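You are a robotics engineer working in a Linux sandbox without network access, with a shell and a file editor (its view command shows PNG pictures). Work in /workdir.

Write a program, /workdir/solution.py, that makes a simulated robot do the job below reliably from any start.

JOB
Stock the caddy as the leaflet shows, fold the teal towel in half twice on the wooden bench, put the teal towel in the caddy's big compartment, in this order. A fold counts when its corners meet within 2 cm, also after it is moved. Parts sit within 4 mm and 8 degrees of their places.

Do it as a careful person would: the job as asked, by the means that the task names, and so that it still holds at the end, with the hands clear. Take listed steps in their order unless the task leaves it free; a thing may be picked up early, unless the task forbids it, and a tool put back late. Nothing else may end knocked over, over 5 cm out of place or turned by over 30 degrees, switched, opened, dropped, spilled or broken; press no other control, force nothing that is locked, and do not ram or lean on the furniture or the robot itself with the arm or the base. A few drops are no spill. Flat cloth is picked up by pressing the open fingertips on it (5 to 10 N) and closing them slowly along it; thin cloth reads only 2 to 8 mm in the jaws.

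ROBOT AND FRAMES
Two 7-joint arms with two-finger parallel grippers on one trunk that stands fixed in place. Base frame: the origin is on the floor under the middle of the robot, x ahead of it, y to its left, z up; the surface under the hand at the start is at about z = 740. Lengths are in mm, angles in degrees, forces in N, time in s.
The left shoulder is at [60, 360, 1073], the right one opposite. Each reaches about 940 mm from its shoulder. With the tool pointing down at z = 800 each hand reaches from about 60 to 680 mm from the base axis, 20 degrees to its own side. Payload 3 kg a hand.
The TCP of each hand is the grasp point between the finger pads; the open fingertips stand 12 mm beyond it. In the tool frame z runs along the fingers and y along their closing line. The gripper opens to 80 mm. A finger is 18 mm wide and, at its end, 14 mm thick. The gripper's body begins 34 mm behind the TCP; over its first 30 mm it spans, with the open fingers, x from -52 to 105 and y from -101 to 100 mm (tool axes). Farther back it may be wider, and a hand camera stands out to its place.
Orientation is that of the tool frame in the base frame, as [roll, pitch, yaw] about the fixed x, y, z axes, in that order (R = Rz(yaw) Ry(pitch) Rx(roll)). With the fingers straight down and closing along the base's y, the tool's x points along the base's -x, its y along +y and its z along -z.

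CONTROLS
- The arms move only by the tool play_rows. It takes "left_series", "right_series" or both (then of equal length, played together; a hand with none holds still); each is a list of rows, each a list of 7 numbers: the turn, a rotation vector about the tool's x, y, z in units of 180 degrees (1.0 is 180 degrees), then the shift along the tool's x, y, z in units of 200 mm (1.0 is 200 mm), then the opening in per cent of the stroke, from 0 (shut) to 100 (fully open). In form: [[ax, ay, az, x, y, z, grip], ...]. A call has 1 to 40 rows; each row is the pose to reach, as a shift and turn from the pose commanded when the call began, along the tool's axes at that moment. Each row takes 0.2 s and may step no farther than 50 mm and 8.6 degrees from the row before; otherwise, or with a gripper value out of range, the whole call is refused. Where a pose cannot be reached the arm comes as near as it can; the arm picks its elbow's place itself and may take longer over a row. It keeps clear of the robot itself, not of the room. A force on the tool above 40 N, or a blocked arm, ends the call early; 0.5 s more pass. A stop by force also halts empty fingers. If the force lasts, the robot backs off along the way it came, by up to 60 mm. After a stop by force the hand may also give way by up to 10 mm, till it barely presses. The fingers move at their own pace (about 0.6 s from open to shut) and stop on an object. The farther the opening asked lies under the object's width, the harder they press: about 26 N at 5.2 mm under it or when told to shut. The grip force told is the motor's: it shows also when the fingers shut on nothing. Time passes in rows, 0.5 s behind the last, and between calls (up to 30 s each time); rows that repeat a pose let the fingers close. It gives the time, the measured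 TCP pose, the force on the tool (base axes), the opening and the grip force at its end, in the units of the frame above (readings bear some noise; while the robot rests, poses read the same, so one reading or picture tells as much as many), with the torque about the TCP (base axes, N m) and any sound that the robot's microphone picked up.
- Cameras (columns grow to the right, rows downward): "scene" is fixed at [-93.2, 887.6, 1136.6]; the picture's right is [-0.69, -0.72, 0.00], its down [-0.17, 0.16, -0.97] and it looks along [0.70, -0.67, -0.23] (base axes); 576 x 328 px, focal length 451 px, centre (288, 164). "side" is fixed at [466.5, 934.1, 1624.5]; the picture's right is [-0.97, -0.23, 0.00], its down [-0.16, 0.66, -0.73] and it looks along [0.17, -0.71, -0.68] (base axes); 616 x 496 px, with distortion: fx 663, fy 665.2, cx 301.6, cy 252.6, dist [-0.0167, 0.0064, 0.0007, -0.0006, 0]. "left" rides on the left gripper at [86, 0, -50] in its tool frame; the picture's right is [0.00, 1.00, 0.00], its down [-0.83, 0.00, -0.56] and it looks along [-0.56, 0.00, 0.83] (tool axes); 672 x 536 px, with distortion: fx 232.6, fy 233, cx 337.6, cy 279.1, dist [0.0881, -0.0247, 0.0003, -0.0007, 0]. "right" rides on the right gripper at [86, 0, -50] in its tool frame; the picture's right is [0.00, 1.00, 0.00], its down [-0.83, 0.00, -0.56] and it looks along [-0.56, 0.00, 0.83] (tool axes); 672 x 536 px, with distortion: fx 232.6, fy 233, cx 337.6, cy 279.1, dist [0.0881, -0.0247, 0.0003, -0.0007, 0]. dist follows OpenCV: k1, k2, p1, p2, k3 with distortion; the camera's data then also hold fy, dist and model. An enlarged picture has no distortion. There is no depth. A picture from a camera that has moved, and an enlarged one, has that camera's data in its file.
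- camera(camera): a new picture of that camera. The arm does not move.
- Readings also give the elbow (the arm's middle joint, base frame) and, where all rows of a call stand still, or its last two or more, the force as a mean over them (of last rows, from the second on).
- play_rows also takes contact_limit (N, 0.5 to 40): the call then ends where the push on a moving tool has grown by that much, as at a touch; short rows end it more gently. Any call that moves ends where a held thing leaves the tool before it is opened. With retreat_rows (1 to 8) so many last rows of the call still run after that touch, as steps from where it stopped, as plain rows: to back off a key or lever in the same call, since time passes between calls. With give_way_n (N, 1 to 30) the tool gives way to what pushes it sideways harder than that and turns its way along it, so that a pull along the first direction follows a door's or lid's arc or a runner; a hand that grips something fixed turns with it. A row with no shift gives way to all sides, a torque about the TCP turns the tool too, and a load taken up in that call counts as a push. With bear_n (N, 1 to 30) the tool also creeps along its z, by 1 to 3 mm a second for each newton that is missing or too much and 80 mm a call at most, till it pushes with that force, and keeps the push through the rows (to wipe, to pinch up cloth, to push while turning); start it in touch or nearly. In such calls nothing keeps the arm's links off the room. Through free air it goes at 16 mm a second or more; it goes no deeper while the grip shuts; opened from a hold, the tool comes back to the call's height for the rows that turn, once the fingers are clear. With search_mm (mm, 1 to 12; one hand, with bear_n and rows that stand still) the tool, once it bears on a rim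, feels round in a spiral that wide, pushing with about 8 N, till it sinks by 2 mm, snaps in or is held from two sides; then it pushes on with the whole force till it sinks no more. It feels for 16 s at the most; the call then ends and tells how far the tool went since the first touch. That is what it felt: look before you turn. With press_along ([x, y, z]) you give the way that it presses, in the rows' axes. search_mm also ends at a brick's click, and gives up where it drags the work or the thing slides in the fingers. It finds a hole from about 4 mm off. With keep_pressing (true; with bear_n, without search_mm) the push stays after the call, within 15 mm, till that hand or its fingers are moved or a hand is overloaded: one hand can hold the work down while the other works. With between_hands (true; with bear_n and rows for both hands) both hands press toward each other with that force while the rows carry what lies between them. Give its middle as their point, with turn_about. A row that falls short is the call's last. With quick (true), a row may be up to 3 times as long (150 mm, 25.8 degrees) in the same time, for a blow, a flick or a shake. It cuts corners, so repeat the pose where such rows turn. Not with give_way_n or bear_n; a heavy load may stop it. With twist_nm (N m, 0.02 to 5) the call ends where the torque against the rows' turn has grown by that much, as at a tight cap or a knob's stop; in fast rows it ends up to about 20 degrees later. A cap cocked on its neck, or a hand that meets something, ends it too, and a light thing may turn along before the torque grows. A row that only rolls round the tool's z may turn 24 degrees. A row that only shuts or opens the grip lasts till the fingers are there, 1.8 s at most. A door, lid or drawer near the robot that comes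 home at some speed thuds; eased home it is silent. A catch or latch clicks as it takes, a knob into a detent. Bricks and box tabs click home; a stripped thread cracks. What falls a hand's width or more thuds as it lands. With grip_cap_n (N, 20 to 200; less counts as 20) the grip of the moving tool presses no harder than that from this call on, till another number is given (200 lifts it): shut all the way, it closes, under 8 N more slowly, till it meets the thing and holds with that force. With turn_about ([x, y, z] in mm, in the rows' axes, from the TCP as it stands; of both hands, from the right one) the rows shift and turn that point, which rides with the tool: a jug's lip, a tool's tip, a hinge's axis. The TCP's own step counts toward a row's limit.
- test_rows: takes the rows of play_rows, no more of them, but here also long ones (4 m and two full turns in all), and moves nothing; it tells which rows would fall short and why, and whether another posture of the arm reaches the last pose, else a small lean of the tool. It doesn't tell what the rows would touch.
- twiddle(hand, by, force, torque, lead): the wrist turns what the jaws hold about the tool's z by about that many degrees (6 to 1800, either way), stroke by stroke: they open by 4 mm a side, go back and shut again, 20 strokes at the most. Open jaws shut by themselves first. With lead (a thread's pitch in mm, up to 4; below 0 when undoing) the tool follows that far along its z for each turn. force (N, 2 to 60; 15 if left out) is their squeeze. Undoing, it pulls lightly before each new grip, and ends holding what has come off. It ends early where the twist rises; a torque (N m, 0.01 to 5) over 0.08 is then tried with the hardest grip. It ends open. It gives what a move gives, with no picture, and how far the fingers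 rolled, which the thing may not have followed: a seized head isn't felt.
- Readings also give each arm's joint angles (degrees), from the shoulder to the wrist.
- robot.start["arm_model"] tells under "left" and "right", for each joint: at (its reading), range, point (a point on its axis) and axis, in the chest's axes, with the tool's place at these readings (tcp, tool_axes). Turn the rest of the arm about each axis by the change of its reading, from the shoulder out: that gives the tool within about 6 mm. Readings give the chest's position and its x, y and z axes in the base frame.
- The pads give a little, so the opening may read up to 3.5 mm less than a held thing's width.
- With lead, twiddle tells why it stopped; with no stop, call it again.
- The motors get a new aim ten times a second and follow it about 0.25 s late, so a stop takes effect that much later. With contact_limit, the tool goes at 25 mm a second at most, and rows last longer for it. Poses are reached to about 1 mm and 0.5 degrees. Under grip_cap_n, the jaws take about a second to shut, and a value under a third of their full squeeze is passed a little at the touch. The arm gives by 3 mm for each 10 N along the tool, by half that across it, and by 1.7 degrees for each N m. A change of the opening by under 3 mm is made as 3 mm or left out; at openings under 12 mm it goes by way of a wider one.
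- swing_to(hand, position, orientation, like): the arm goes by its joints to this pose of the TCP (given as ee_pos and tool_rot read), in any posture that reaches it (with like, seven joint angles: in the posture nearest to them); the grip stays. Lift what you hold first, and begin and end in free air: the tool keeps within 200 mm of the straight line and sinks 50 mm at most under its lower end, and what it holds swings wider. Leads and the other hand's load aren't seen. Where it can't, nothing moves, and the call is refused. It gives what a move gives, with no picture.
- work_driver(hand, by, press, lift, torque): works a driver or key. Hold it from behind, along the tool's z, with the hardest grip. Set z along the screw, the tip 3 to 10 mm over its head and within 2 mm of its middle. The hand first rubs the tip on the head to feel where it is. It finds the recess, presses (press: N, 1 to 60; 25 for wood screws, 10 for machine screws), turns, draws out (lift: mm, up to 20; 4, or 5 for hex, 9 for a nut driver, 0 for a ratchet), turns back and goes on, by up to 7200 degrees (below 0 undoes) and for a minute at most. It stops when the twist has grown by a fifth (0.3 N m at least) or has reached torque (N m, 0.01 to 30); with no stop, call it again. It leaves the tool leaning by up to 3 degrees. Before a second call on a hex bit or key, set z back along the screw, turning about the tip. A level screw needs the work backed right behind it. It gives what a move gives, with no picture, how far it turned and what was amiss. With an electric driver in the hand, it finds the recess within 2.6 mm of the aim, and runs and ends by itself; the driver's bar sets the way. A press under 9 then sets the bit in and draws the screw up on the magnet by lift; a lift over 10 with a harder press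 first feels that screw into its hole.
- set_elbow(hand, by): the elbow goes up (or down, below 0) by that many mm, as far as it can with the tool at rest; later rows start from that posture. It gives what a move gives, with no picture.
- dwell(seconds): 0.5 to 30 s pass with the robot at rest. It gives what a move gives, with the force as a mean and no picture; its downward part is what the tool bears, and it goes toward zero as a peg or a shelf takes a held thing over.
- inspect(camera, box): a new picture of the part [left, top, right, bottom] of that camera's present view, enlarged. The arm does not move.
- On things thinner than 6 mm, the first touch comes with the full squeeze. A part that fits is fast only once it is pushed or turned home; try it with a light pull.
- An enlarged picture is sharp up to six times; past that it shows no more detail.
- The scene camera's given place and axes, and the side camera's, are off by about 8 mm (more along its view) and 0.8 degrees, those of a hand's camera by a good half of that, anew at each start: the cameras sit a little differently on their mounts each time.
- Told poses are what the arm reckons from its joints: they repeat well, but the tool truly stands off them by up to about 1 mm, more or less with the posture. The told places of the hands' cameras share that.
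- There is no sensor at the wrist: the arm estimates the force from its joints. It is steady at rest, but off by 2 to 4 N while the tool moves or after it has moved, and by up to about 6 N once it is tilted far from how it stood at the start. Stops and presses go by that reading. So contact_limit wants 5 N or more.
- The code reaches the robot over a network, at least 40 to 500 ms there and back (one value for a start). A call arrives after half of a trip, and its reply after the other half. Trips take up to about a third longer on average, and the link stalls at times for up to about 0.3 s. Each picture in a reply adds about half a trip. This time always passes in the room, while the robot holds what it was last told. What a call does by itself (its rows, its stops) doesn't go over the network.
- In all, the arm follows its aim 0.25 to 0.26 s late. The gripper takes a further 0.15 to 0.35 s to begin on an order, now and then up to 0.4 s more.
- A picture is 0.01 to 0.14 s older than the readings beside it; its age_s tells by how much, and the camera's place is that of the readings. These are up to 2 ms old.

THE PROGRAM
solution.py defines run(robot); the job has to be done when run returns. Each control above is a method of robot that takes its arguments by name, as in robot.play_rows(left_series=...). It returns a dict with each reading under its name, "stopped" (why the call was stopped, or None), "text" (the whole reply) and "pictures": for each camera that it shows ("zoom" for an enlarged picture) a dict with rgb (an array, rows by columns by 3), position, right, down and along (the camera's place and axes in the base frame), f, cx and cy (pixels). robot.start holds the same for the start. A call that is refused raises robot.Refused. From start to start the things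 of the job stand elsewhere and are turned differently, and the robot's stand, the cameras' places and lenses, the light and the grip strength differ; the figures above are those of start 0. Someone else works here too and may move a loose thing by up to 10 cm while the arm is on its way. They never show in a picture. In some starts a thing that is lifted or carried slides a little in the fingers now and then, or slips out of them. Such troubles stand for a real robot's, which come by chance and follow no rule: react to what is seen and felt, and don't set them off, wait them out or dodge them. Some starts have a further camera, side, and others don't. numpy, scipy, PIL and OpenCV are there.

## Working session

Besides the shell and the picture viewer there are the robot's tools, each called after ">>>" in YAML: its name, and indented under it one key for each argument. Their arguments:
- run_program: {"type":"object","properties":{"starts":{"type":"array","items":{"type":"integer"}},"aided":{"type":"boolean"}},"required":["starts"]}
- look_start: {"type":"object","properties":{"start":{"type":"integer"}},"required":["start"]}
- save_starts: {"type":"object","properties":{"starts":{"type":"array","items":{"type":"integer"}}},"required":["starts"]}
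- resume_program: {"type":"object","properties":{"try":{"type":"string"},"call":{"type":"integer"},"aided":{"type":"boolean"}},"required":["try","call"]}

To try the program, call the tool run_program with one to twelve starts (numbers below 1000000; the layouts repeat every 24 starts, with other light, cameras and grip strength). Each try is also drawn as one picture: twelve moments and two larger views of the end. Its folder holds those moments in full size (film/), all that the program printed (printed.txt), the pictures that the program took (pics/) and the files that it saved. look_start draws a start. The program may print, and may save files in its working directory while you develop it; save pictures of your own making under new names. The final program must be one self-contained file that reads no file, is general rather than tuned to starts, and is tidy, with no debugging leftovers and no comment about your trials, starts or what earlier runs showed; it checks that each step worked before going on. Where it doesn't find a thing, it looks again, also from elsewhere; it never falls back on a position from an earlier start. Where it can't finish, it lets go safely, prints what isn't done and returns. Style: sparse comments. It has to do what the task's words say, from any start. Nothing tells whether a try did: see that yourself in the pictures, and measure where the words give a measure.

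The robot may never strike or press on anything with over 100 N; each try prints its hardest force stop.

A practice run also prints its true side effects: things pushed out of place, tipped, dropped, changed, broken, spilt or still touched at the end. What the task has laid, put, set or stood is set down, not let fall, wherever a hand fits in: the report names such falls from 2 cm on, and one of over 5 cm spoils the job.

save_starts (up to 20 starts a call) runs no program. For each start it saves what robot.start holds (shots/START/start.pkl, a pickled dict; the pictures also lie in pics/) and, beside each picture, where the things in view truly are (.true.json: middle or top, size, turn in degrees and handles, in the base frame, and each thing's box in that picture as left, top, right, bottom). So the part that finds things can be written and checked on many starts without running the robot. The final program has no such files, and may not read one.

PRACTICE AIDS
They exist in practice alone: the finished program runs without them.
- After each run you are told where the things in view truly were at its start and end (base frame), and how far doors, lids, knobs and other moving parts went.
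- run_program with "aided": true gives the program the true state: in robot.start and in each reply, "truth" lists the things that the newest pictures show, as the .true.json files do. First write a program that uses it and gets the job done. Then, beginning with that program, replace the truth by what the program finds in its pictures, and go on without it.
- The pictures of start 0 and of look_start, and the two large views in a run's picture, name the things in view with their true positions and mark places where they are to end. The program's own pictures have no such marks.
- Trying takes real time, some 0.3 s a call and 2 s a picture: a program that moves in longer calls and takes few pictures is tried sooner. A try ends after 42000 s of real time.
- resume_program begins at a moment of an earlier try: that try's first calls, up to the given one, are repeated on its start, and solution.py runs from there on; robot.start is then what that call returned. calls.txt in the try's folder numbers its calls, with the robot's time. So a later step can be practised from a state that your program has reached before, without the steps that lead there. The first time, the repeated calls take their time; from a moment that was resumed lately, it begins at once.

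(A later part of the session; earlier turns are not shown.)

```bash
cd /workdir && cat src/a_core.py src/b_hands.py
```

```text
"""Stock the caddy as its leaflet shows, fold the teal towel twice and put it into the caddy."""
from copy import copy
from dataclasses import dataclass
from itertools import product, zip_longest

import cv2
import numpy as np
from scipy import ndimage
from scipy.optimize import least_squares
from scipy.spatial.transform import Rotation

LEFT, RIGHT = "left", "right"
SHOULDER = {LEFT: np.array([60.0, 360.0, 1073.0]), RIGHT: np.array([60.0, -360.0, 1073.0])}
BENCH_Z = 740.0
CLEAR_Z, ALOFT_Z = 960.0, 1030.0
OPEN = 80.0
UP = np.array([0.0, 0.0, 1.0])
CAMERA_AT = np.array([86.0, 0.0, -50.0])
CAMERA_LOOKS = np.array([-0.56, 0.0, 0.83])


class Failed(Exception):
    pass


def note(*words):
    pass


# ---------------------------------------------------------------- geometry

def unit(v):
    v = np.asarray(v, float)
    return v / max(np.linalg.norm(v), 1e-9)


def dist(a, b):
    return float(np.linalg.norm(np.asarray(a, float) - b))


def at(xy, z):
    return np.array([xy[0], xy[1], z], float)


def heading(v):
    return float(np.degrees(np.arctan2(v[1], v[0])))


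def toward(angle):
    return np.array([np.cos(np.radians(angle)), np.sin(np.radians(angle))])


def leftward(v):
    return np.array([-v[1], v[0]])


def wrap(angle):
    return (angle + 180.0) % 360.0 - 180.0


def about(axis, angle):
    return Rotation.from_euler(axis, angle, degrees=True).as_matrix()


def turn_between(a, b):
    return float(np.degrees(Rotation.from_matrix(a.T @ b).magnitude()))


def tool(yaw, tilt=0.0):
    """Fingers down, camera on the side away from `yaw`; a tilt swings the fingers toward `yaw`."""
    return about("z", yaw) @ about("y", -tilt) @ np.diag([-1.0, 1.0, -1.0])


# ---------------------------------------------------------------- pictures

class View:
    """A picture with its camera. `mount` corrects the camera's place and turn, in its own axes."""

    def __init__(self, picture, mount=None):
        self.rgb = np.ascontiguousarray(picture["rgb"][:, :, :3])
        self.told_at = np.array(picture["position"], float)
        axes = np.array([picture["right"], picture["down"], picture["along"]], float).T
        self.told_axes = Rotation.from_matrix(axes).as_matrix()
        self.f = np.array([picture["f"], picture.get("fy", picture["f"])], float)
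        self.c = np.array([picture["cx"], picture["cy"]], float) - 0.5
        self.lens = np.array(picture.get("dist", np.zeros(5)), float)
        self.clear = np.ones(self.rgb.shape[:2], np.uint8)
        self.remount(np.zeros(6) if mount is None else mount)

    def remount(self, mount):
        self.eye = self.told_at + self.told_axes @ mount[:3]
        self.axes = self.told_axes @ Rotation.from_rotvec(mount[3:], degrees=True).as_matrix()

    def seen_from(self, pose):
        """The same picture, with the camera's place told in the tool's axes."""
        view = copy(self)
        view.eye, view.axes = (self.eye - pose.p) @ pose.R, pose.R.T @ self.axes
        return view

    def project(self, points):
        q = (np.asarray(points, float) - self.eye) @ self.axes
        depth = np.maximum(q[..., 2], 1e-3)
        x, y = q[..., 0] / depth, q[..., 1] / depth
        r2 = np.minimum(x * x + y * y, 4.0)
        k1, k2, p1, p2, k3 = self.lens
        gain = 1 + r2 * (k1 + r2 * (k2 + r2 * k3))
        u = x * gain + 2 * p1 * x * y + p2 * (r2 + 2 * x * x)
        v = y * gain + p1 * (r2 + 2 * y * y) + 2 * p2 * x * y
        return np.stack([u, v], -1) * self.f + self.c

    def shows(self, points, margin=3):
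        uv = self.project(points)
        ahead = (np.asarray(points) - self.eye) @ self.axes[:, 2] > 10
        return ahead & ((uv > margin) & (uv < np.array(self.rgb.shape[1::-1]) - margin)).all(-1)

    def rays(self, pixels):
        pixels = np.asarray(pixels, float)
        k = np.array([[self.f[0], 0, self.c[0]], [0, self.f[1], self.c[1]], [0, 0, 1]])
        xy = cv2.undistortPoints(pixels.reshape(-1, 1, 2), k, self.lens).reshape(-1, 2)
        d = np.column_stack([xy, np.ones(len(xy))]) @ self.axes.T
        return (d / np.linalg.norm(d, axis=1, keepdims=True)).reshape(pixels.shape[:-1] + (3,))

    def on_level(self, pixels, z):
        d = self.rays(pixels)
        return self.eye + d * ((z - self.eye[2]) / np.minimum(d[..., 2], -1e-3))[..., None]

    def slopes(self, blur):
        soft = cv2.GaussianBlur(self.rgb.astype(np.float32), (0, 0), blur)
        return [cv2.Sobel(soft, cv2.CV_32F, k, 1 - k, scale=0.125) * self.clear[..., None] for k in (1, 0)]

    def cover(self, points):
        """Leaves the edges within these points' outline out of account."""
        cv2.fillConvexPoly(self.clear, cv2.convexHull(np.clip(self.project(points), -5000, 5000).astype(np.int32)), 0)

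    def sample(self, image, points):
        uv = self.project(points).astype(np.float32)
        return cv2.remap(image, uv[..., 0], uv[..., 1], cv2.INTER_LINEAR, borderValue=0)


class Plan:
    """A grid on the bench: rows run along x, columns along y."""

    def __init__(self, low, high, pitch=1.0):
        self.low, self.pitch = np.array(low, float), pitch
        self.xy = np.stack(np.meshgrid(np.arange(low[0], high[0], pitch), np.arange(low[1], high[1], pitch),
                                       indexing="ij"), -1)

    def draw(self, view, image, z):
        return view.sample(image, np.dstack([self.xy, np.full(self.xy.shape[:2], z)]))

    def outline(self, mask):
        contours, _ = cv2.findContours(mask.astype(np.uint8), cv2.RETR_EXTERNAL, cv2.CHAIN_APPROX_NONE)
        if not contours:
            return None
        line = max(contours, key=cv2.contourArea)[:, 0, ::-1] * self.pitch + self.low
        return line if cv2.contourArea(line.astype(np.float32), True) > 0 else line[::-1]


def tealness(rgb):
    """Above 0.5 where the picture shows the towel."""
    r, g, b = cv2.split(cv2.GaussianBlur(rgb.astype(np.float32), (0, 0), 0.7))
    green = (g - r) / (g + r + 12)
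    blue = (b - g) / (b + g + 12)
    return np.clip(np.minimum(green / 0.24, np.minimum((0.17 - blue) / 0.12, (blue + 0.26) / 0.16)), 0, 1)


# ---------------------------------------------------------------- moving

class To:
    """A waypoint; what is left out stays as it was. The grip is the opening in mm."""

    def __init__(self, p=None, R=None, grip=None):
        self.p, self.R, self.grip = None if p is None else np.array(p, float), R, grip

    def after(self, last):
        return To(*(old if new is None else new for new, old in
                    ((self.p, last.p), (self.R, last.R), (self.grip, last.grip))))


TOOL = To(np.zeros(3), np.eye(3))
PARKED = {LEFT: To((400, 560, 1050), tool(0)), RIGHT: To((400, -560, 1050), tool(0))}
PARKED_POSTURE = {LEFT: [-20, 0, 0, 130, 0, 60, -20], RIGHT: [20, 0, 0, 130, 0, 60, 20]}
SHORT = "out of reach"


def between(a, b, share):
    turn = Rotation.from_matrix(a.R.T @ b.R).as_rotvec() * share
    return To(a.p + (b.p - a.p) * share, a.R @ Rotation.from_rotvec(turn).as_matrix(), b.grip)


def wrist(hand, p, R):
    """Where the wrist stands when it is as near to the shoulder as this pose allows."""
    axis = R[:, 2]
    flange = p - 207 * axis
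    back = SHOULDER[hand] - flange
    return flange + 88 * unit(back - axis * (back @ axis))


def slack(hand, p, R):
    """How much farther the arm could stretch."""
    return 712 - dist(wrist(hand, np.asarray(p, float), R), SHOULDER[hand])


def posture(hand, p, R):
    """The easiest posture of the arm at a pose: its room to the joints' ends and to full stretch, and its wrist's place."""
    roll = np.repeat(np.arange(-208, 119, 2.0), 2)
    out = -np.column_stack(toward(roll if hand == LEFT else -roll)) @ R[:, :2].T
    joint = p - 207 * R[:, 2] - 88 * out
    span = np.linalg.norm(joint - SHOULDER[hand], axis=1)
    line = (joint - SHOULDER[hand]) / span[:, None]
    a, b = line @ R[:, 2], (line * out).sum(1)
    with np.errstate(invalid="ignore"):
        cone = np.arccos((392.8 ** 2 + span ** 2 - 326.6 ** 2) / (2 * 392.8 * span)) + 0.2116
        bend = np.arctan2(b, a) + np.resize([1, -1], len(roll)) * np.arccos(np.cos(cone) / np.hypot(a, b))
        forearm = np.outer(np.cos(bend), R[:, 2]) + np.sin(bend)[:, None] * out
        hinge = np.cross(line, forearm) / np.sin(cone)[:, None]
        twist = np.degrees(np.arccos((hinge * np.cross(out, R[:, 2])).sum(1).clip(-1, 1)))
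        swing = np.degrees(np.arccos(((hinge * np.cross(UP, line)).sum(1) / np.hypot(*line.T[:2])).clip(-1, 1)))
    room = np.minimum.reduce([160 - twist, wrap(np.degrees(bend)) + 20, roll + 205, 115 - roll, 60 - swing, 716 - span])
    ease = np.nan_to_num(np.minimum(0.6 * room, 14) - swing / 15 - twist / 120, nan=-99)
    return ease.max(), joint[ease.argmax()]


def bearing(hand, p):
    return heading(p[:2] - SHOULDER[hand][:2])


def yaw_and_tilt(hand, p, R):
    """The angles of `tool` for this pose, the yaw taken within the turn that the wrist has."""
    middle = bearing(hand, p) + (-45 if hand == LEFT else 45)
    yaw = middle + wrap(heading(R[:, 1]) - 90 - middle)
    return np.array([yaw, np.degrees(np.arctan2(R[:2, 2] @ toward(yaw), -R[2, 2]))])


def route(hand, start, end, height):
    """Waypoints that go up to a clear height, over (drawn in where the arm would be too short) and down.

    The hand turns while it leans least, which keeps the wrist from folding over."""
    a, b = (at(w.p, max(w.p[2], height)) for w in (start, end))
    first, last = (yaw_and_tilt(hand, w.p, w.R) for w in (start, end))
    spare = min(slack(hand, a, start.R), slack(hand, b, end.R))
    path = [To(a, start.R)] * int(a[2] > start.p[2] + 1)
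    count = int(max(dist(a, b) / 120, np.abs(last - first).max() / 22)) + 1
    for share in np.arange(1, count) / count:
        yawed = share ** 0.5 if abs(last[1]) > abs(first[1]) else 1 - (1 - share) ** 0.5
        p, R = a + (b - a) * share, tool(*first + (last - first) * (yawed, share))
        while slack(hand, p, R) < min(spare + 120 * min(share, 1 - share), 40):
            p = p - at(toward(bearing(hand, p)), 0) * 4
        path.append(To(p, R))
    return path + [To(b, end.R, end.grip)] + [end] * int(b[2] > end.p[2] + 1)


def viewpoint(hand, target, far, turn=0.0, tilt=-10.0, lowest=CLEAR_Z):
    """A pose whose camera looks at the target, more aslant where the arm is too short."""
    for lean in np.arange(tilt, 40, 5):
        R = tool(bearing(hand, target) + turn, lean)
        p = target - R @ (far * CAMERA_LOOKS + CAMERA_AT)
        p = p + R @ CAMERA_LOOKS * min(0, (lowest - p[2]) / (R[2] @ CAMERA_LOOKS))
        if slack(hand, p, R) > 25:
            break
    return To(p, R)


class Hands:
    def __init__(self, robot):
        self.robot = robot
        self.read = robot.start if "t" in robot.start else robot.dwell(seconds=0.5)
        self.grip = {h: min(self.width(h), OPEN) if self.width(h) > 12 else 0.0 for h in SHOULDER}
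        self.sunk = {h: np.zeros(3) for h in SHOULDER}
        self.mount = {h: np.zeros(6) for h in SHOULDER}

    def p(self, hand):
        return np.array(self.read[hand + "_ee_pos"], float)

    def R(self, hand):
        return about("xyz", self.read[hand + "_tool_rot"])

    def width(self, hand):
        return float(self.read[hand + "_width"])

    def now(self, hand):
        return To(self.p(hand) + self.sunk[hand], self.R(hand), self.grip[hand])

    def look(self, hand):
        return View(self.robot.camera(camera=hand)["pictures"][hand], self.mount[hand])

    def steps(self, paths, step, turn):
        last = {h: self.now(h) for h in paths}
        steps = {h: [] for h in paths}
        for k in range(max(map(len, paths.values()))):
            aim = {h: (path[k] if k < len(path) else To()).after(last[h]) for h, path in paths.items()}
            n = max(max(dist(aim[h].p, last[h].p) / step, turn_between(aim[h].R, last[h].R) / turn) for h in paths)
            n = max(int(np.ceil(n)), 1)
            for h in paths:
                steps[h] += [between(last[h], aim[h], i / n) for i in range(1, n + 1)]
            last = aim
        return steps

    def rows(self, hand, steps):
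        now = self.now(hand)
        return [[float(v) for v in (*Rotation.from_matrix(now.R.T @ s.R).as_rotvec() / np.pi,
                                    *now.R.T @ (s.p - now.p) / 200, s.grip * 100 / OPEN)] for s in steps]

    def move(self, paths, step=42.0, turn=7.5, **options):
        """Plays the hands' waypoints side by side; returns why the move was stopped, or None."""
        steps = self.steps(paths, step, turn)
        total = len(next(iter(steps.values())))
        for first in range(0, total, 38):
            part = {h: s[first:first + 38] for h, s in steps.items()}
            series = {h + "_series": self.rows(h, s) for h, s in part.items()}
            self.read = self.robot.play_rows(**series, **options)
            for h, s in part.items():
                self.grip[h] = s[-1].grip
                way = self.R(h) @ options.get("press_along", UP)
                self.sunk[h] = way * 0.33 * options.get("bear_n", 0)
            if self.read["stopped"]:
                note("stopped", self.read["stopped"])
                return self.read["stopped"]
            if any(dist(self.p(h), s[-1].p) > 8 or turn_between(self.R(h), s[-1].R) > 5 for h, s in part.items()):
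                if not options or first + 38 < total:
                    note("short", *[(h, s[-1].p, self.p(h), self.read[h + "_joint angles"]) for h, s in part.items()][0])
                    return SHORT
        return None

    def can(self, hand, path):
        last, steps = self.now(hand), []
        for waypoint in path:
            last = waypoint.after(last)
            steps.append(last)
        try:
            reply = self.robot.test_rows(**{hand + "_series": self.rows(hand, steps)})["text"]
        except self.robot.Refused:
            return False
        if "every row" not in reply: note("test", reply[:120])
        return "every row is in reach" in reply

    def go(self, hand, *path, **options):
        return self.move({hand: list(path)}, **options)

    def travel(self, hand, end, height=CLEAR_Z):
        """Goes over everything to a pose; an arm that is wound up or gets stuck starts afresh from its parking place."""
        if self.wound_up(hand) or self.go(hand, *route(hand, self.now(hand), end, height)):
            self.park(hand)
            stop = self.go(hand, *route(hand, self.now(hand), end, height))
            if stop and dist(self.p(hand), end.p) > 40:
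                raise Failed(f"the {hand} hand could not go on ({stop})")

    def wound_up(self, hand):
        angles = np.abs(self.read[hand + "_joint angles"])
        return max(angles[0], angles[2]) > 140

    def rise(self, hand, z, **options):
        if self.p(hand)[2] < z:
            return self.go(hand, To(at(self.p(hand), z)), **options)

    def set_grip(self, hand, grip):
        self.go(hand, *[To(grip=grip)] * 3)
        return self.width(hand)

    def swing(self, hand, pose, like):
        """Goes by the joints, high over the bench, into the posture nearest to `like`."""
        self.rise(hand, ALOFT_Z)
        angles = Rotation.from_matrix(pose.R).as_euler("xyz", degrees=True)
        self.read = self.robot.swing_to(hand=hand, position=pose.p.tolist(), orientation=angles.tolist(), like=like)
        self.sunk[hand] = np.zeros(3)
        note("swing", hand, self.read[hand + "_joint angles"], self.read["stopped"])
        if self.read["stopped"]:
            raise Failed(f"the {hand} hand met something on its way")

    def park(self, hand):
        self.swing(hand, PARKED[hand], PARKED_POSTURE[hand])
```

```bash
cd /workdir && cat src/d_find.py src/e_room.py
```

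```text
# ---------------------------------------------------------------- fitting shapes to pictures

# hue from, hue to, saturation from, saturation to
COLOURS = dict(red=(-10, 9, 125, 255), orange=(14, 33, 130, 255), yellow=(41, 66, 105, 255),
               green=(110, 150, 70, 255), blue=(200, 240, 70, 255), purple=(258, 302, 42, 160),
               pink=(-65, 6, 20, 118))
TONES = dict(red=(1, 0, 0), orange=(1, 0.3, 0), yellow=(1, 1, 0), green=(0, 1, 0), blue=(-0.2, 0.3, 1),
             purple=(0.7, 0.3, 1), pink=(1, 0.7, 0.8))


def showing(view, colour):
    hue, saturation, value = cv2.split(cv2.cvtColor(cv2.GaussianBlur(view.rgb, (0, 0), 0.7), cv2.COLOR_RGB2HSV_FULL))
    first, last, pale, deep = COLOURS[colour]
    fits = (hue * (360 / 256) - first) % 360 <= last - first
    glare = (colour == "pink") & (value > 247) & (saturation < 28)
    return np.maximum(fits & (saturation >= pale) & (saturation <= deep) & (value > 45), 0.5 * glare).astype(np.float32)


def arc(middle, radius, a=(1, 0, 0), b=(0, 1, 0), half=180.0):
    t = np.radians(np.linspace(-half, half, 6 + int(radius * half / 80)))
    return middle + radius * (np.outer(np.cos(t), a) + np.outer(np.sin(t), b))


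def stroke(a, b, step):
    return np.linspace(a, b, 2 + int(dist(a, b) / step))


def shift(way, step, count):
    return np.r_[np.multiply(way, step), 0, 0, 0], count


def swivel(axis, step, count):
    return np.r_[0, 0, 0, np.multiply(axis, step)], count


def marks(edges):
    """An edge is a line and the change of colour toward its left, or None where any change will do."""
    points = np.vstack([line for line, _ in edges])
    ahead = np.vstack([np.gradient(line, axis=0) for line, _ in edges])
    tones = np.vstack([np.tile(np.zeros(3) if tone is None else unit(tone), (len(line), 1)) for line, tone in edges])
    return points, ahead, tones, np.ones(len(points))


def seek(view, edges, pivot, moves):
    """Tries so many steps of each move either way and lays the marks of these edges on the picture's.

    Returns the pivot's new place, the turn about it, and how clearly the edges stand out there."""
    points, ahead, tones, weights = edges
    seen = view.shows(points)
    if seen.sum() < 12:
        return pivot, np.eye(3), 0.0
    points, ahead, tones, weights = points[seen], ahead[seen], tones[seen].astype(np.float32), weights[seen]
    uv = view.project(points)
    along = view.project(points + 0.1 * ahead) - uv
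    along = (along / np.maximum(np.linalg.norm(along, axis=1, keepdims=True), 1e-9)).astype(np.float32)
    steps, counts = np.array([m[0] for m in moves]), [m[1] for m in moves]
    pixels_per_step = np.linalg.norm(steps[0, :3]) * view.f[0] / dist(pivot, view.eye)

    def scores(tries, slopes):
        turns = Rotation.from_rotvec(tries[:, 3:], degrees=True).as_matrix()
        q = view.project((points - pivot) @ turns.transpose(0, 2, 1) + (pivot + tries[:, :3])[:, None])
        du, dv = (cv2.remap(s, q.astype(np.float32), None, cv2.INTER_LINEAR) for s in slopes)
        change = du * along[:, 1:] - dv * along[:, :1]
        size = np.where(tones.any(1), (change * tones).sum(2), np.linalg.norm(change, axis=2))
        return np.sqrt(np.maximum(size, 0)) @ weights

    best = np.zeros(6)
    for scale in (1, 0.45, 0.2, 0.08):
        slopes = view.slopes(max(0.6, 0.4 * scale * pixels_per_step))
        grid = np.stack(np.meshgrid(*[np.arange(-n, n + 1) for n in counts]), -1).reshape(-1, len(moves))
        tries = best + scale * grid @ steps
        best, counts = tries[scores(tries, slopes).argmax()], [2] * len(moves)
    astray = [np.r_[view.axes[:, :2] @ toward(angle) * 7, 0, 0, 0] for angle in range(0, 360, 30)]
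    fit, *others = scores(best + np.array([np.zeros(6), *astray]), slopes)
    return pivot + best[:3], Rotation.from_rotvec(best[3:], degrees=True).as_matrix(), float(fit / max(np.median(others), 1e-6))


# ---------------------------------------------------------------- the bench

def bench_corner(view, rough=None):
    """The near right corner of the bench top, or None."""
    if rough is None:
        red, _, blue = cv2.split(cv2.GaussianBlur(view.rgb.astype(np.float32), (0, 0), 1.5))
        wood = ((red > 80) & (red - blue > 0.08 * (red + blue))).astype(np.float32)
        plan = Plan((300, -900), (900, -100), 3.0)
        line = plan.outline(plan.draw(view, wood, BENCH_Z) > 0.5)
        if line is None or cv2.contourArea(line.astype(np.float32)) < 30000:
            return None
        rough = np.percentile(line, 5, axis=0)
    corner = at(rough, BENCH_Z)
    edges = [(stroke(corner + (0, 5, 0), corner + (0, 330, 0), 5)[::-1], (1, 0.7, 0.3)),
             (stroke(corner + (5, 0, 0), corner + (330, 0, 0), 5), (1, 0.7, 0.3))]
    corner, _, clarity = seek(view, marks(edges), corner, [shift((1, 0, 0), 2, 8), shift((0, 1, 0), 2, 8)])
    return corner[:2] if clarity > 1.5 else None


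# ---------------------------------------------------------------- the caddy

# along the caddy, across it, height of the top, inner and outer radius
SOCKETS = dict(red=(-45, 107, 785, 7.1, 11.5), yellow=(0, 107, 785, 7.1, 11.5), green=(45, 107, 785, 7.1, 11.5),
               blue=(-108, 107, 785, 19, 23), orange=(108, 107, 785, 19, 23),
               purple=(108, 20, 762, 22, 26), pink=(108, -76, 762, 22, 26))
WALLS = [((-143.7, -133.6), (143.7, -133.6)), ((143.7, -133.6), (143.7, 133.6)), ((143.7, 133.6), (-143.7, 133.6)),
         ((-143.7, 133.6), (-143.7, -133.6)), ((-143.7, 77.8), (143.7, 77.8)), ((73.6, -133.6), (73.6, 77.8))]
FLOOR_Z, WALL_Z, FUNNEL = 744.0, 774.0, 2.0


class Caddy:
    def __init__(self, xy, yaw):
        self.xy, self.yaw = np.array(xy[:2], float), float(yaw)

    def point(self, along, across, z):
        return at(self.xy + along * toward(self.yaw) + across * toward(self.yaw + 90), z)

    def socket(self, colour):
        return self.point(*SOCKETS[colour][:3])

    def compartment(self):
        return self.point(-35, -28, FLOOR_Z)[:2]

    def mouth(self, colour):
        inner, outer = SOCKETS[colour][3:]
        return [(arc(self.socket(colour) - FUNNEL * UP, inner)[::-1], TONES[colour]),
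                (arc(self.socket(colour), outer), TONES[colour])]

    def walls(self, aside=0.0):
        return [stroke(*[self.point(*(end + aside * leftward(unit(np.subtract(b, a)))), WALL_Z) for end in (a, b)], 11)
                for a, b in WALLS]

    def fitted(self, view, step=1.5, count=4):
        edges = [edge for colour in SOCKETS for edge in self.mouth(colour)]
        edges += [(line, (-1, -1, -1)) for line in self.walls(1.25)]
        edges += [(line, None if i < 4 else (1, 1, 1)) for i, line in enumerate(self.walls(-1.25))]
        moves = [shift((1, 0, 0), step, count), shift((0, 1, 0), step, count), swivel(UP, step / 2.2, count)]
        middle, turn, clarity = seek(view, marks(edges), self.point(0, 0, WALL_Z), moves)
        return Caddy(middle, self.yaw + heading(turn[:, 0])), clarity

    def aim(self, view, colour, taken):
        """A socket's mouth as a near view shows it, from its own rim and those of its free neighbours."""
        near = [c for c in SOCKETS if c not in taken and dist(self.socket(c), self.socket(colour)) < 100]
        edges = [edge for c in near + [colour] for edge in self.mouth(c)]
        moves = [shift(way, 0.8, 3) for way in np.eye(3)] + [swivel(UP, 0.4, 2)]
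        middle, _, clarity = seek(view, marks(edges), self.socket(colour), moves)
        return middle, clarity


def spot_caddy(view):
    """Where the sockets' colours make the caddy's pattern, or None."""
    plan = Plan((350, -550), (1200, 700), 3.0)
    signs = {}
    for colour, (_, _, z, _, radius) in SOCKETS.items():
        share = cv2.GaussianBlur(plan.draw(view, showing(view, colour), z - 4), (0, 0), radius / 4)
        signs[colour] = np.sqrt(np.maximum(share, 0))
    best = 0, None
    for yaw in range(0, 360, 3):
        offsets = {c: np.round(Caddy((0, 0), yaw).socket(c)[:2] / plan.pitch).astype(int) for c in SOCKETS}
        votes = sum(np.roll(signs[c], -offsets[c], (0, 1)) for c in SOCKETS)
        peak = np.unravel_index(votes.argmax(), votes.shape)
        if votes[peak] > best[0]:
            best = votes[peak], Caddy(plan.xy[peak], yaw)
    note("caddy votes", best[0])
    return best[1].fitted(view, 2.5, 6)[0] if best[0] > 3 else None


def socket_marks(view, caddy, step):
    rough = caddy.fitted(view, step, 5)[0]
    moves = [shift((1, 0, 0), step / 2, 5), shift((0, 1, 0), step / 2, 5)]
    fits = {c: seek(view, marks(rough.mouth(c)), rough.socket(c), moves) for c in SOCKETS if view.shows(rough.socket(c), 25)}
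    return [(view, colour, view.project(middle)) for colour, (middle, _, clarity) in fits.items() if clarity > 1.5]


def find_mount(views, caddy):
    """The camera's mounting error that makes all views agree on the sockets, and their usual miss in pixels."""
    usual = np.array([5, 5, 5, 0.5, 0.5, 0.5])

    def misses(x):
        for view in views:
            view.remount(x[:6] * usual)
        guess = Caddy(x[6:8], x[8])
        return np.concatenate([view.project(guess.socket(colour)) - uv for view, colour, uv in found] + [0.2 * x[:6]])

    x = np.r_[np.zeros(6), caddy.xy, caddy.yaw]
    for step in (2.5, 1.0):
        found = [mark for view in views for mark in socket_marks(view, Caddy(x[6:8], x[8]), step)]
        if len(found) < 4 * len(views):
            return np.zeros(6), caddy, np.inf
        for scale in (3.0, 0.4):
            x = least_squares(misses, x, loss="cauchy", f_scale=scale).x
        miss = float(np.percentile(np.abs(misses(x)), 85))
    note("marks", len(found))
    return x[:6] * usual, Caddy(x[6:8], x[8]), miss


# ---------------------------------------------------------------- brushes, bottles and jars

@dataclass
class Kind:
    """A round part; heights count along its axis from the end that goes into the socket."""
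    name: str
    profile: list   # height, radius
    sides: list     # radius, from, to
    rims: list      # radius, height, facing up (1) or down (-1), brighter above (1) or below (-1)
    painted: list   # radius, from, to
    held_at: float
    width: float
    opening: float


BRUSH = Kind("brush", [(0, 4.7), (2, 6.25), (102, 6.25), (103, 7.5), (108, 8.3)],
             [(6.25, 4, 101), (8.3, 107, 121), (10.5, 135, 148), (5, 154, 154)],
             [(4.7, 0, -1, 0), (6.25, 102, 0, -1), (8.5, 121, 0, 1)], [(6.25, 4, 98)], 79, 12.5, 24)
BOTTLE = Kind("bottle", [(0, 16), (2, 17.8), (83, 17.8), (94, 11), (106, 11), (107, 7.5), (122, 7.5)],
              [(17.8, 2, 83), (11, 95, 106), (7.5, 107, 122)],
              [(17.8, 0, -1, 0), (17.8, 80, 0, 0), (11, 93, 0, 0), (11, 106, 1, 0), (7.5, 122, 1, 0)],
              [(17.8, 34, 44), (16, 85, 88)], 102, 22, 38)
JAR = Kind("jar", [(0, 19.5), (2, 20.7), (36, 20.7), (37, 22), (48, 22)],
           [(20.7, 2, 35), (22, 37, 48)], [(20.7, 0, -1, 0), (22, 36, 0, 0), (22, 48, 1, 0)],
           [(22, 38, 46)], 43, 44, 56)
KINDS = dict(red=BRUSH, yellow=BRUSH, green=BRUSH, blue=BOTTLE, orange=BOTTLE, purple=JAR, pink=JAR)


class Part:
    def __init__(self, colour, foot, axis=UP):
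        self.colour, self.kind = colour, KINDS[colour]
        self.foot, self.axis = np.array(foot, float), unit(axis)
        self.upright = self.axis[2] > 0.7

    def point(self, height):
        return self.foot + height * self.axis

    def lines(self, eye):
        off = eye - self.foot
        level = off @ self.axis
        a = unit(off - level * self.axis)
        b = np.cross(self.axis, a)
        half = lambda radius: np.arccos(min(radius / max(off @ a, 1e-6), 1))
        lines = [arc(self.point(h), r, a, b, 180 if facing * (level - h) > 0 else np.degrees(half(r)) + 1)
                 for r, h, facing, _ in self.kind.rims]
        for r, low, high in self.kind.sides:
            if high > low and off @ a > 1.3 * r:
                for side in (1, -1):
                    out = r * (a * np.cos(half(r)) + side * b * np.sin(half(r)))
                    lines.append(stroke(self.point(low) + out, self.point(high) + out, 3))
        return lines

    def fitted(self, view, moves):
        pivot = self.point(self.kind.held_at)
        tones = [sign * (np.array(TONES[self.colour]) + 0.3) if sign else None for *_, sign in self.kind.rims]
        middle, turn, clarity = seek(view, marks(list(zip_longest(self.lines(view.eye), tones))), pivot, moves)
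        return self.carried(To(pivot, np.eye(3)), To(middle, turn)), clarity

    def settled(self, view, step=1.5, count=5):
        """Fitted as something that rests on a level surface."""
        moves = [shift((1, 0, 0), step, count), shift((0, 1, 0), step, count)]
        return self.fitted(view, moves + [swivel(UP, step, 4)] * (not self.upright))

    def carried(self, start, end):
        turn = end.R @ start.R.T
        return Part(self.colour, end.p + turn @ (self.foot - start.p), turn @ self.axis)

    def ferrule_ahead(self, view):
        """This brush, or the same handle the other way round, whichever ends in the black ferrule."""
        ways = self, Part(self.colour, self.point(102), -self.axis)
        return min(ways, key=lambda way: view.sample(view.rgb, stroke(way.point(107), way.point(116), 2)[None]).mean())

    def paint(self, view, mask, feet):
        """For each of these places of the foot, how well the part's colour fills its shape and stops beside it."""
        sight = unit(feet.mean(0) - view.eye)
        b = unit(np.cross(self.axis, sight))
        a = np.cross(self.axis, b)
        spots = [(h, r) for r, low, high in self.kind.painted for h in np.linspace(low, high, 2 + int(high - low) // 9)]
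        inner = [h * self.axis + r * (k * b + np.sqrt(1 - k * k) * a) for h, r in spots for k in (-0.7, 0, 0.7)]
        outer = [h * self.axis + (r + 5) * k * b for h, r in spots for k in (-1, 1)]
        if self.kind is JAR and sight @ self.axis < -0.3:
            inner, outer = np.vstack([inner, arc(48 * self.axis, 16, a, b)[::6]]), arc(48 * self.axis, 28, -a, b, 100)
        inner, outer = (view.sample(mask, feet[:, None] + np.array(points)) for points in (inner, outer))
        return inner.mean(1) - (outer > 0.6).mean(1)

    def likeness(self, view, mask=None):
        return float(self.paint(view, showing(view, self.colour) if mask is None else mask, self.foot[None])[0])

    def cloud(self):
        a = unit(np.cross(self.axis, (0.6, 0.8, 0.01)))
        b = np.cross(self.axis, a)
        widest = lambda height: max(r for r, _, high in self.kind.sides if high >= height)
        return np.vstack([arc(self.point(h), widest(h) if self.upright else r, a, b)[::3]
                          for r, low, high in self.kind.sides for h in np.arange(high, max(low, 25) - 1, -14)])


class Held:
    """A part in the jaws, with the edges that it showed when they closed; all in the tool's axes."""

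    def __init__(self, part, view, pose, width):
        self.camera, self.width = view.seen_from(pose), width
        view, part = self.bare(view, pose), part.carried(pose, TOOL)
        centred = Part(part.colour, part.foot * (1, 0, 1), part.axis * (1, 0, 1))
        self.part = centred.fitted(view, [shift((0, 1, 0), 0.5, 2)])[0]
        self.edges = self.imprint(view)

    def bare(self, view, pose):
        view = view.seen_from(pose)
        for box in finger_boxes(self.width):
            view.cover(box[:3] + CUBE * (box[3:] + 1))
        return view

    def imprint(self, view):
        part = self.part
        heights, radii = np.array(part.kind.profile).T
        du, dv = view.slopes(1.2)
        strongest = (du * du + dv * dv).argmax(2)[..., None]
        slope = np.concatenate([np.take_along_axis(s, strongest, 2) for s in (du, dv)], 2)
        v, u = np.nonzero(cv2.Canny(*cv2.split((slope * 64).astype(np.int16)), 130, 260, L2gradient=True))
        rays = view.rays(np.column_stack([u, v]))
        ahead = np.abs(rays[:, 1]) < 0.45
        u, v = u[ahead], v[ahead]
        along = view.eye + rays[ahead, None] * np.arange(40, 190, 0.5)[:, None]
        h = (along - part.foot) @ part.axis
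        gap = np.linalg.norm(along - part.foot - h[..., None] * part.axis, axis=2) - np.interp(h, heights, radii)
        gap = np.maximum(gap, np.maximum(-h, h - heights[-1]))
        keep = np.flatnonzero(gap.min(1) < 1.8)
        keep = keep[::len(keep) // 700 + 1]
        u, v, gap = u[keep], v[keep], gap[keep]
        normal = slope[v, u] / np.linalg.norm(slope[v, u], axis=1, keepdims=True)
        tones = du[v, u] * normal[:, :1] + dv[v, u] * normal[:, 1:]
        tones *= ((gap.min(1) < -1.8) / np.linalg.norm(tones, axis=1))[:, None]
        lengthwise = np.abs(normal[:, 0]) > 0.7
        weights = np.where(lengthwise, lengthwise.mean(), 1 - lengthwise.mean()) ** -0.6
        return along[keep, np.maximum(gap, 0).argmin(1)], normal[:, ::-1] * (-1, 1) @ view.axes[:, :2].T, tones, weights

    def follow(self, view, sunk=-99.0):
        """The part as it sits now, in the base frame: it may have slid or swung between the pads."""
        R = view.axes @ self.camera.axes.T
        pose = To(view.eye - R @ self.camera.eye, R)
        view = self.bare(view, pose)
        edges = [column[(self.edges[0] - self.part.foot) @ self.part.axis > sunk + 5] for column in self.edges]
        pivot = edges[0].mean(0)
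        sight = unit((pivot - view.eye) * (1, 0, 1))
        moves = [shift(np.cross(sight, (0, 1, 0)), 1.2, 15), shift(sight, 2.5, 7), swivel((0, 1, 0), 2.5, 8), shift((0, 1, 0), 0.5, 0)]
        middle, turn, clarity = seek(view, edges, pivot, moves)
        part = self.part.carried(To(pivot, np.eye(3)), To(middle, turn))
        note("follow", part.foot - self.part.foot, "swing", np.degrees(np.cross(self.part.axis, part.axis)[1]), "clar", clarity * 10)
        dump(held=self.part.carried(TOOL, pose), fine=part.carried(TOOL, pose), view=view, now=pose, edges=self.edges)
        if dist(part.foot, self.part.foot) < 2 and part.axis @ self.part.axis > 0.999:
            part = self.part
        elif sunk < 0:
            points, ahead, tones, weights = self.edges
            self.part, self.edges = part, ((points - pivot) @ turn.T + middle, ahead @ turn.T, tones, weights)
        return part.carried(TOOL, pose)


def spot_part(view, colour, caddy, plan):
    """The likeliest place of a loose part in this view, standing or lying, or None."""
    mask = showing(view, colour)
    socket = np.vstack([arc(at(caddy.socket(colour), z), SOCKETS[colour][4] + 7) for z in (FLOOR_Z, SOCKETS[colour][2])])
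    if view.shows(socket, -150).all():
        cv2.fillConvexPoly(mask, cv2.convexHull(view.project(socket).astype(np.int32)), 0)
    kind = KINDS[colour]
    radius, low, high = kind.painted[-1]
    poses = [(UP, FLOOR_Z - (kind is BOTTLE))] * (kind is not BRUSH)
    poses += [(at(toward(a), 0), BENCH_Z + max(kind.sides[0][0] + 2, 18)) for a in range(0, 360, 10)]
    near = cv2.dilate(mask, np.ones((5, 5), np.uint8))
    standing, lying = [], []
    for axis, z in poses:
        middle = axis * (low + high) / 2
        spots = plan.xy[plan.draw(view, near, z + middle[2]) > 0.7]
        spots = spots[::len(spots) // 1500 + 1]
        feet = np.column_stack([spots - middle[:2], np.full(len(spots), z)])
        if len(feet):
            scores = Part(colour, feet[0], axis).paint(view, mask, feet)
            for _ in range(3 if axis[2] else 1):
                best = scores.argmax()
                (standing if axis[2] else lying).append((scores[best], Part(colour, feet[best], axis)))
                scores[np.linalg.norm(feet - feet[best], axis=1) < 12] = -1
    lying = sorted(lying, key=lambda f: -f[0])[:3]
    if kind is BRUSH:
        lying = [(score, part.ferrule_ahead(view)) for score, part in lying]
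    fits = [part.settled(view, 2.0) for score, part in standing + lying if score > 0.4]
    fits = [(clarity + part.likeness(view, mask) + 0.4 * part.upright, part) for part, clarity in fits]
    score, part = max(fits, key=lambda f: f[0], default=(0, None))
    note("spotted", colour, score * 10)
    return part if score > 2.25 else None


# ---------------------------------------------------------------- room for the hand

# middle and half size of the boxes that make up the hand, in the tool's axes
HAND_BOXES = np.array([(0, 0, -73, 25, 101, 37), (-40, 0, -66, 12, 18, 19), (91, 0, -66, 18, 18, 18),
                       (50, 0, -85, 30, 8, 16), (0, 0, -200, 44, 44, 90), (0, 65, -130, 35, 30, 20)], float)
FINGER_BOXES = np.array([(0, 7, 3, 9, 7, 9), (0, 10, -12, 10, 8, 6), (0, 14, -27, 12, 9, 9)], float)
CUBE = np.array([(x, y, z) for x in (-1, 1) for y in (-1, 1) for z in (-1, 1)])
AMPLE = 14.0


def finger_boxes(opening):
    finger = FINGER_BOXES + (0, opening / 2, 0, 0, 0, 0)
    return np.vstack([finger, finger * (1, -1, 1, 1, 1, 1)])


def clearance(hand, p, R, joint, opening, cloud):
    """How near the hand, and the forearm that ends at `joint`, come to these points or to the bench."""
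    boxes = np.vstack([HAND_BOXES, finger_boxes(opening)])
    beyond = np.abs(((cloud - p) @ R)[:, None] - boxes[:, :3]) - boxes[:, 3:]
    hand_gap = (np.linalg.norm(np.maximum(beyond, 0), axis=2) + np.minimum(beyond.max(2), 0)).min()
    bench_gap = (p[2] + HAND_BOXES[:, :3] @ R[2] - HAND_BOXES[:, 3:] @ np.abs(R[2])).min() - FLOOR_Z - 3
    arm = unit(SHOULDER[hand] - joint)
    nearest = joint + np.outer(np.clip((cloud - joint) @ arm, 0, 400), arm)
    return min(hand_gap, bench_gap, np.linalg.norm(cloud - nearest, axis=1).min() - 65, joint[2] - 65 - FLOOR_Z)


def backing(R):
    """A hand that comes from the side backs off before it rises."""
    return -32 * R[:, 2] * (R[2, 2] > -0.55)


def merit(hand, p, R, opening, cloud):
    """The lesser of room and ease, up to what is ample; below 0 where the pose won't do."""
    ease, joint = posture(hand, p, R)
    if ease < -3:
        return -99.0
    shifts = [share * backing(R) for share in (0, 0.5, 1)] if backing(R).any() else [0]
    return min(ease, AMPLE - 2, *[clearance(hand, p + s, R, joint + s, opening, cloud) for s in shifts]) + ease / 7


def poses_at(hand, point, tilt, opening, cloud, offset=np.zeros(3)):
    """The hand's poses with this tilt that bring `offset` (tool's axes) to a point, with their merits, the best first."""
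    near = cloud[np.linalg.norm(cloud - point, axis=1) < np.where(cloud[:, 2] > 800, 450, 240)]
    near = near if len(near) else cloud
    yaws = bearing(hand, point) + np.arange(-207, 118, 9) * (1 if hand == LEFT else -1)
    poses = [To(point - R @ offset, R) for R in (tool(yaw, tilt) for yaw in yaws)]
    rated = [(merit(hand, pose.p, pose.R, opening, near), pose) for pose in poses if slack(hand, pose.p, pose.R) > -15]
    return sorted([r for r in rated if r[0] > -2], key=lambda r: -r[0])


class Room:
    """What is known to stand on the bench."""

    def __init__(self, corner, caddy):
        self.corner, self.caddy, self.parts = corner, caddy, {}
        self.leaflet = np.array([at(caddy.xy + (205 + 0.58 * z, y), BENCH_Z + z)
                                 for z in range(0, 270, 24) for y in range(-216, 217, 24)])
        self.plan = Plan(corner + 5, (caddy.xy[0] + 260, corner[1] + 1235), 3.0)
        self.stocked = []

    def seated(self, colour):
        return Part(colour, at(self.caddy.socket(colour), FLOOR_Z))

    def cloud(self, without=None):
        sockets = [arc(self.caddy.socket(c), SOCKETS[c][4])[::3] for c in SOCKETS]
        parts = [self.seated(c) if c in self.stocked else self.parts[c] for c in {*self.parts, *self.stocked} - {without}]
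        return np.vstack([self.leaflet, *self.caddy.walls(), *sockets, *[part.cloud() for part in parts]])
```

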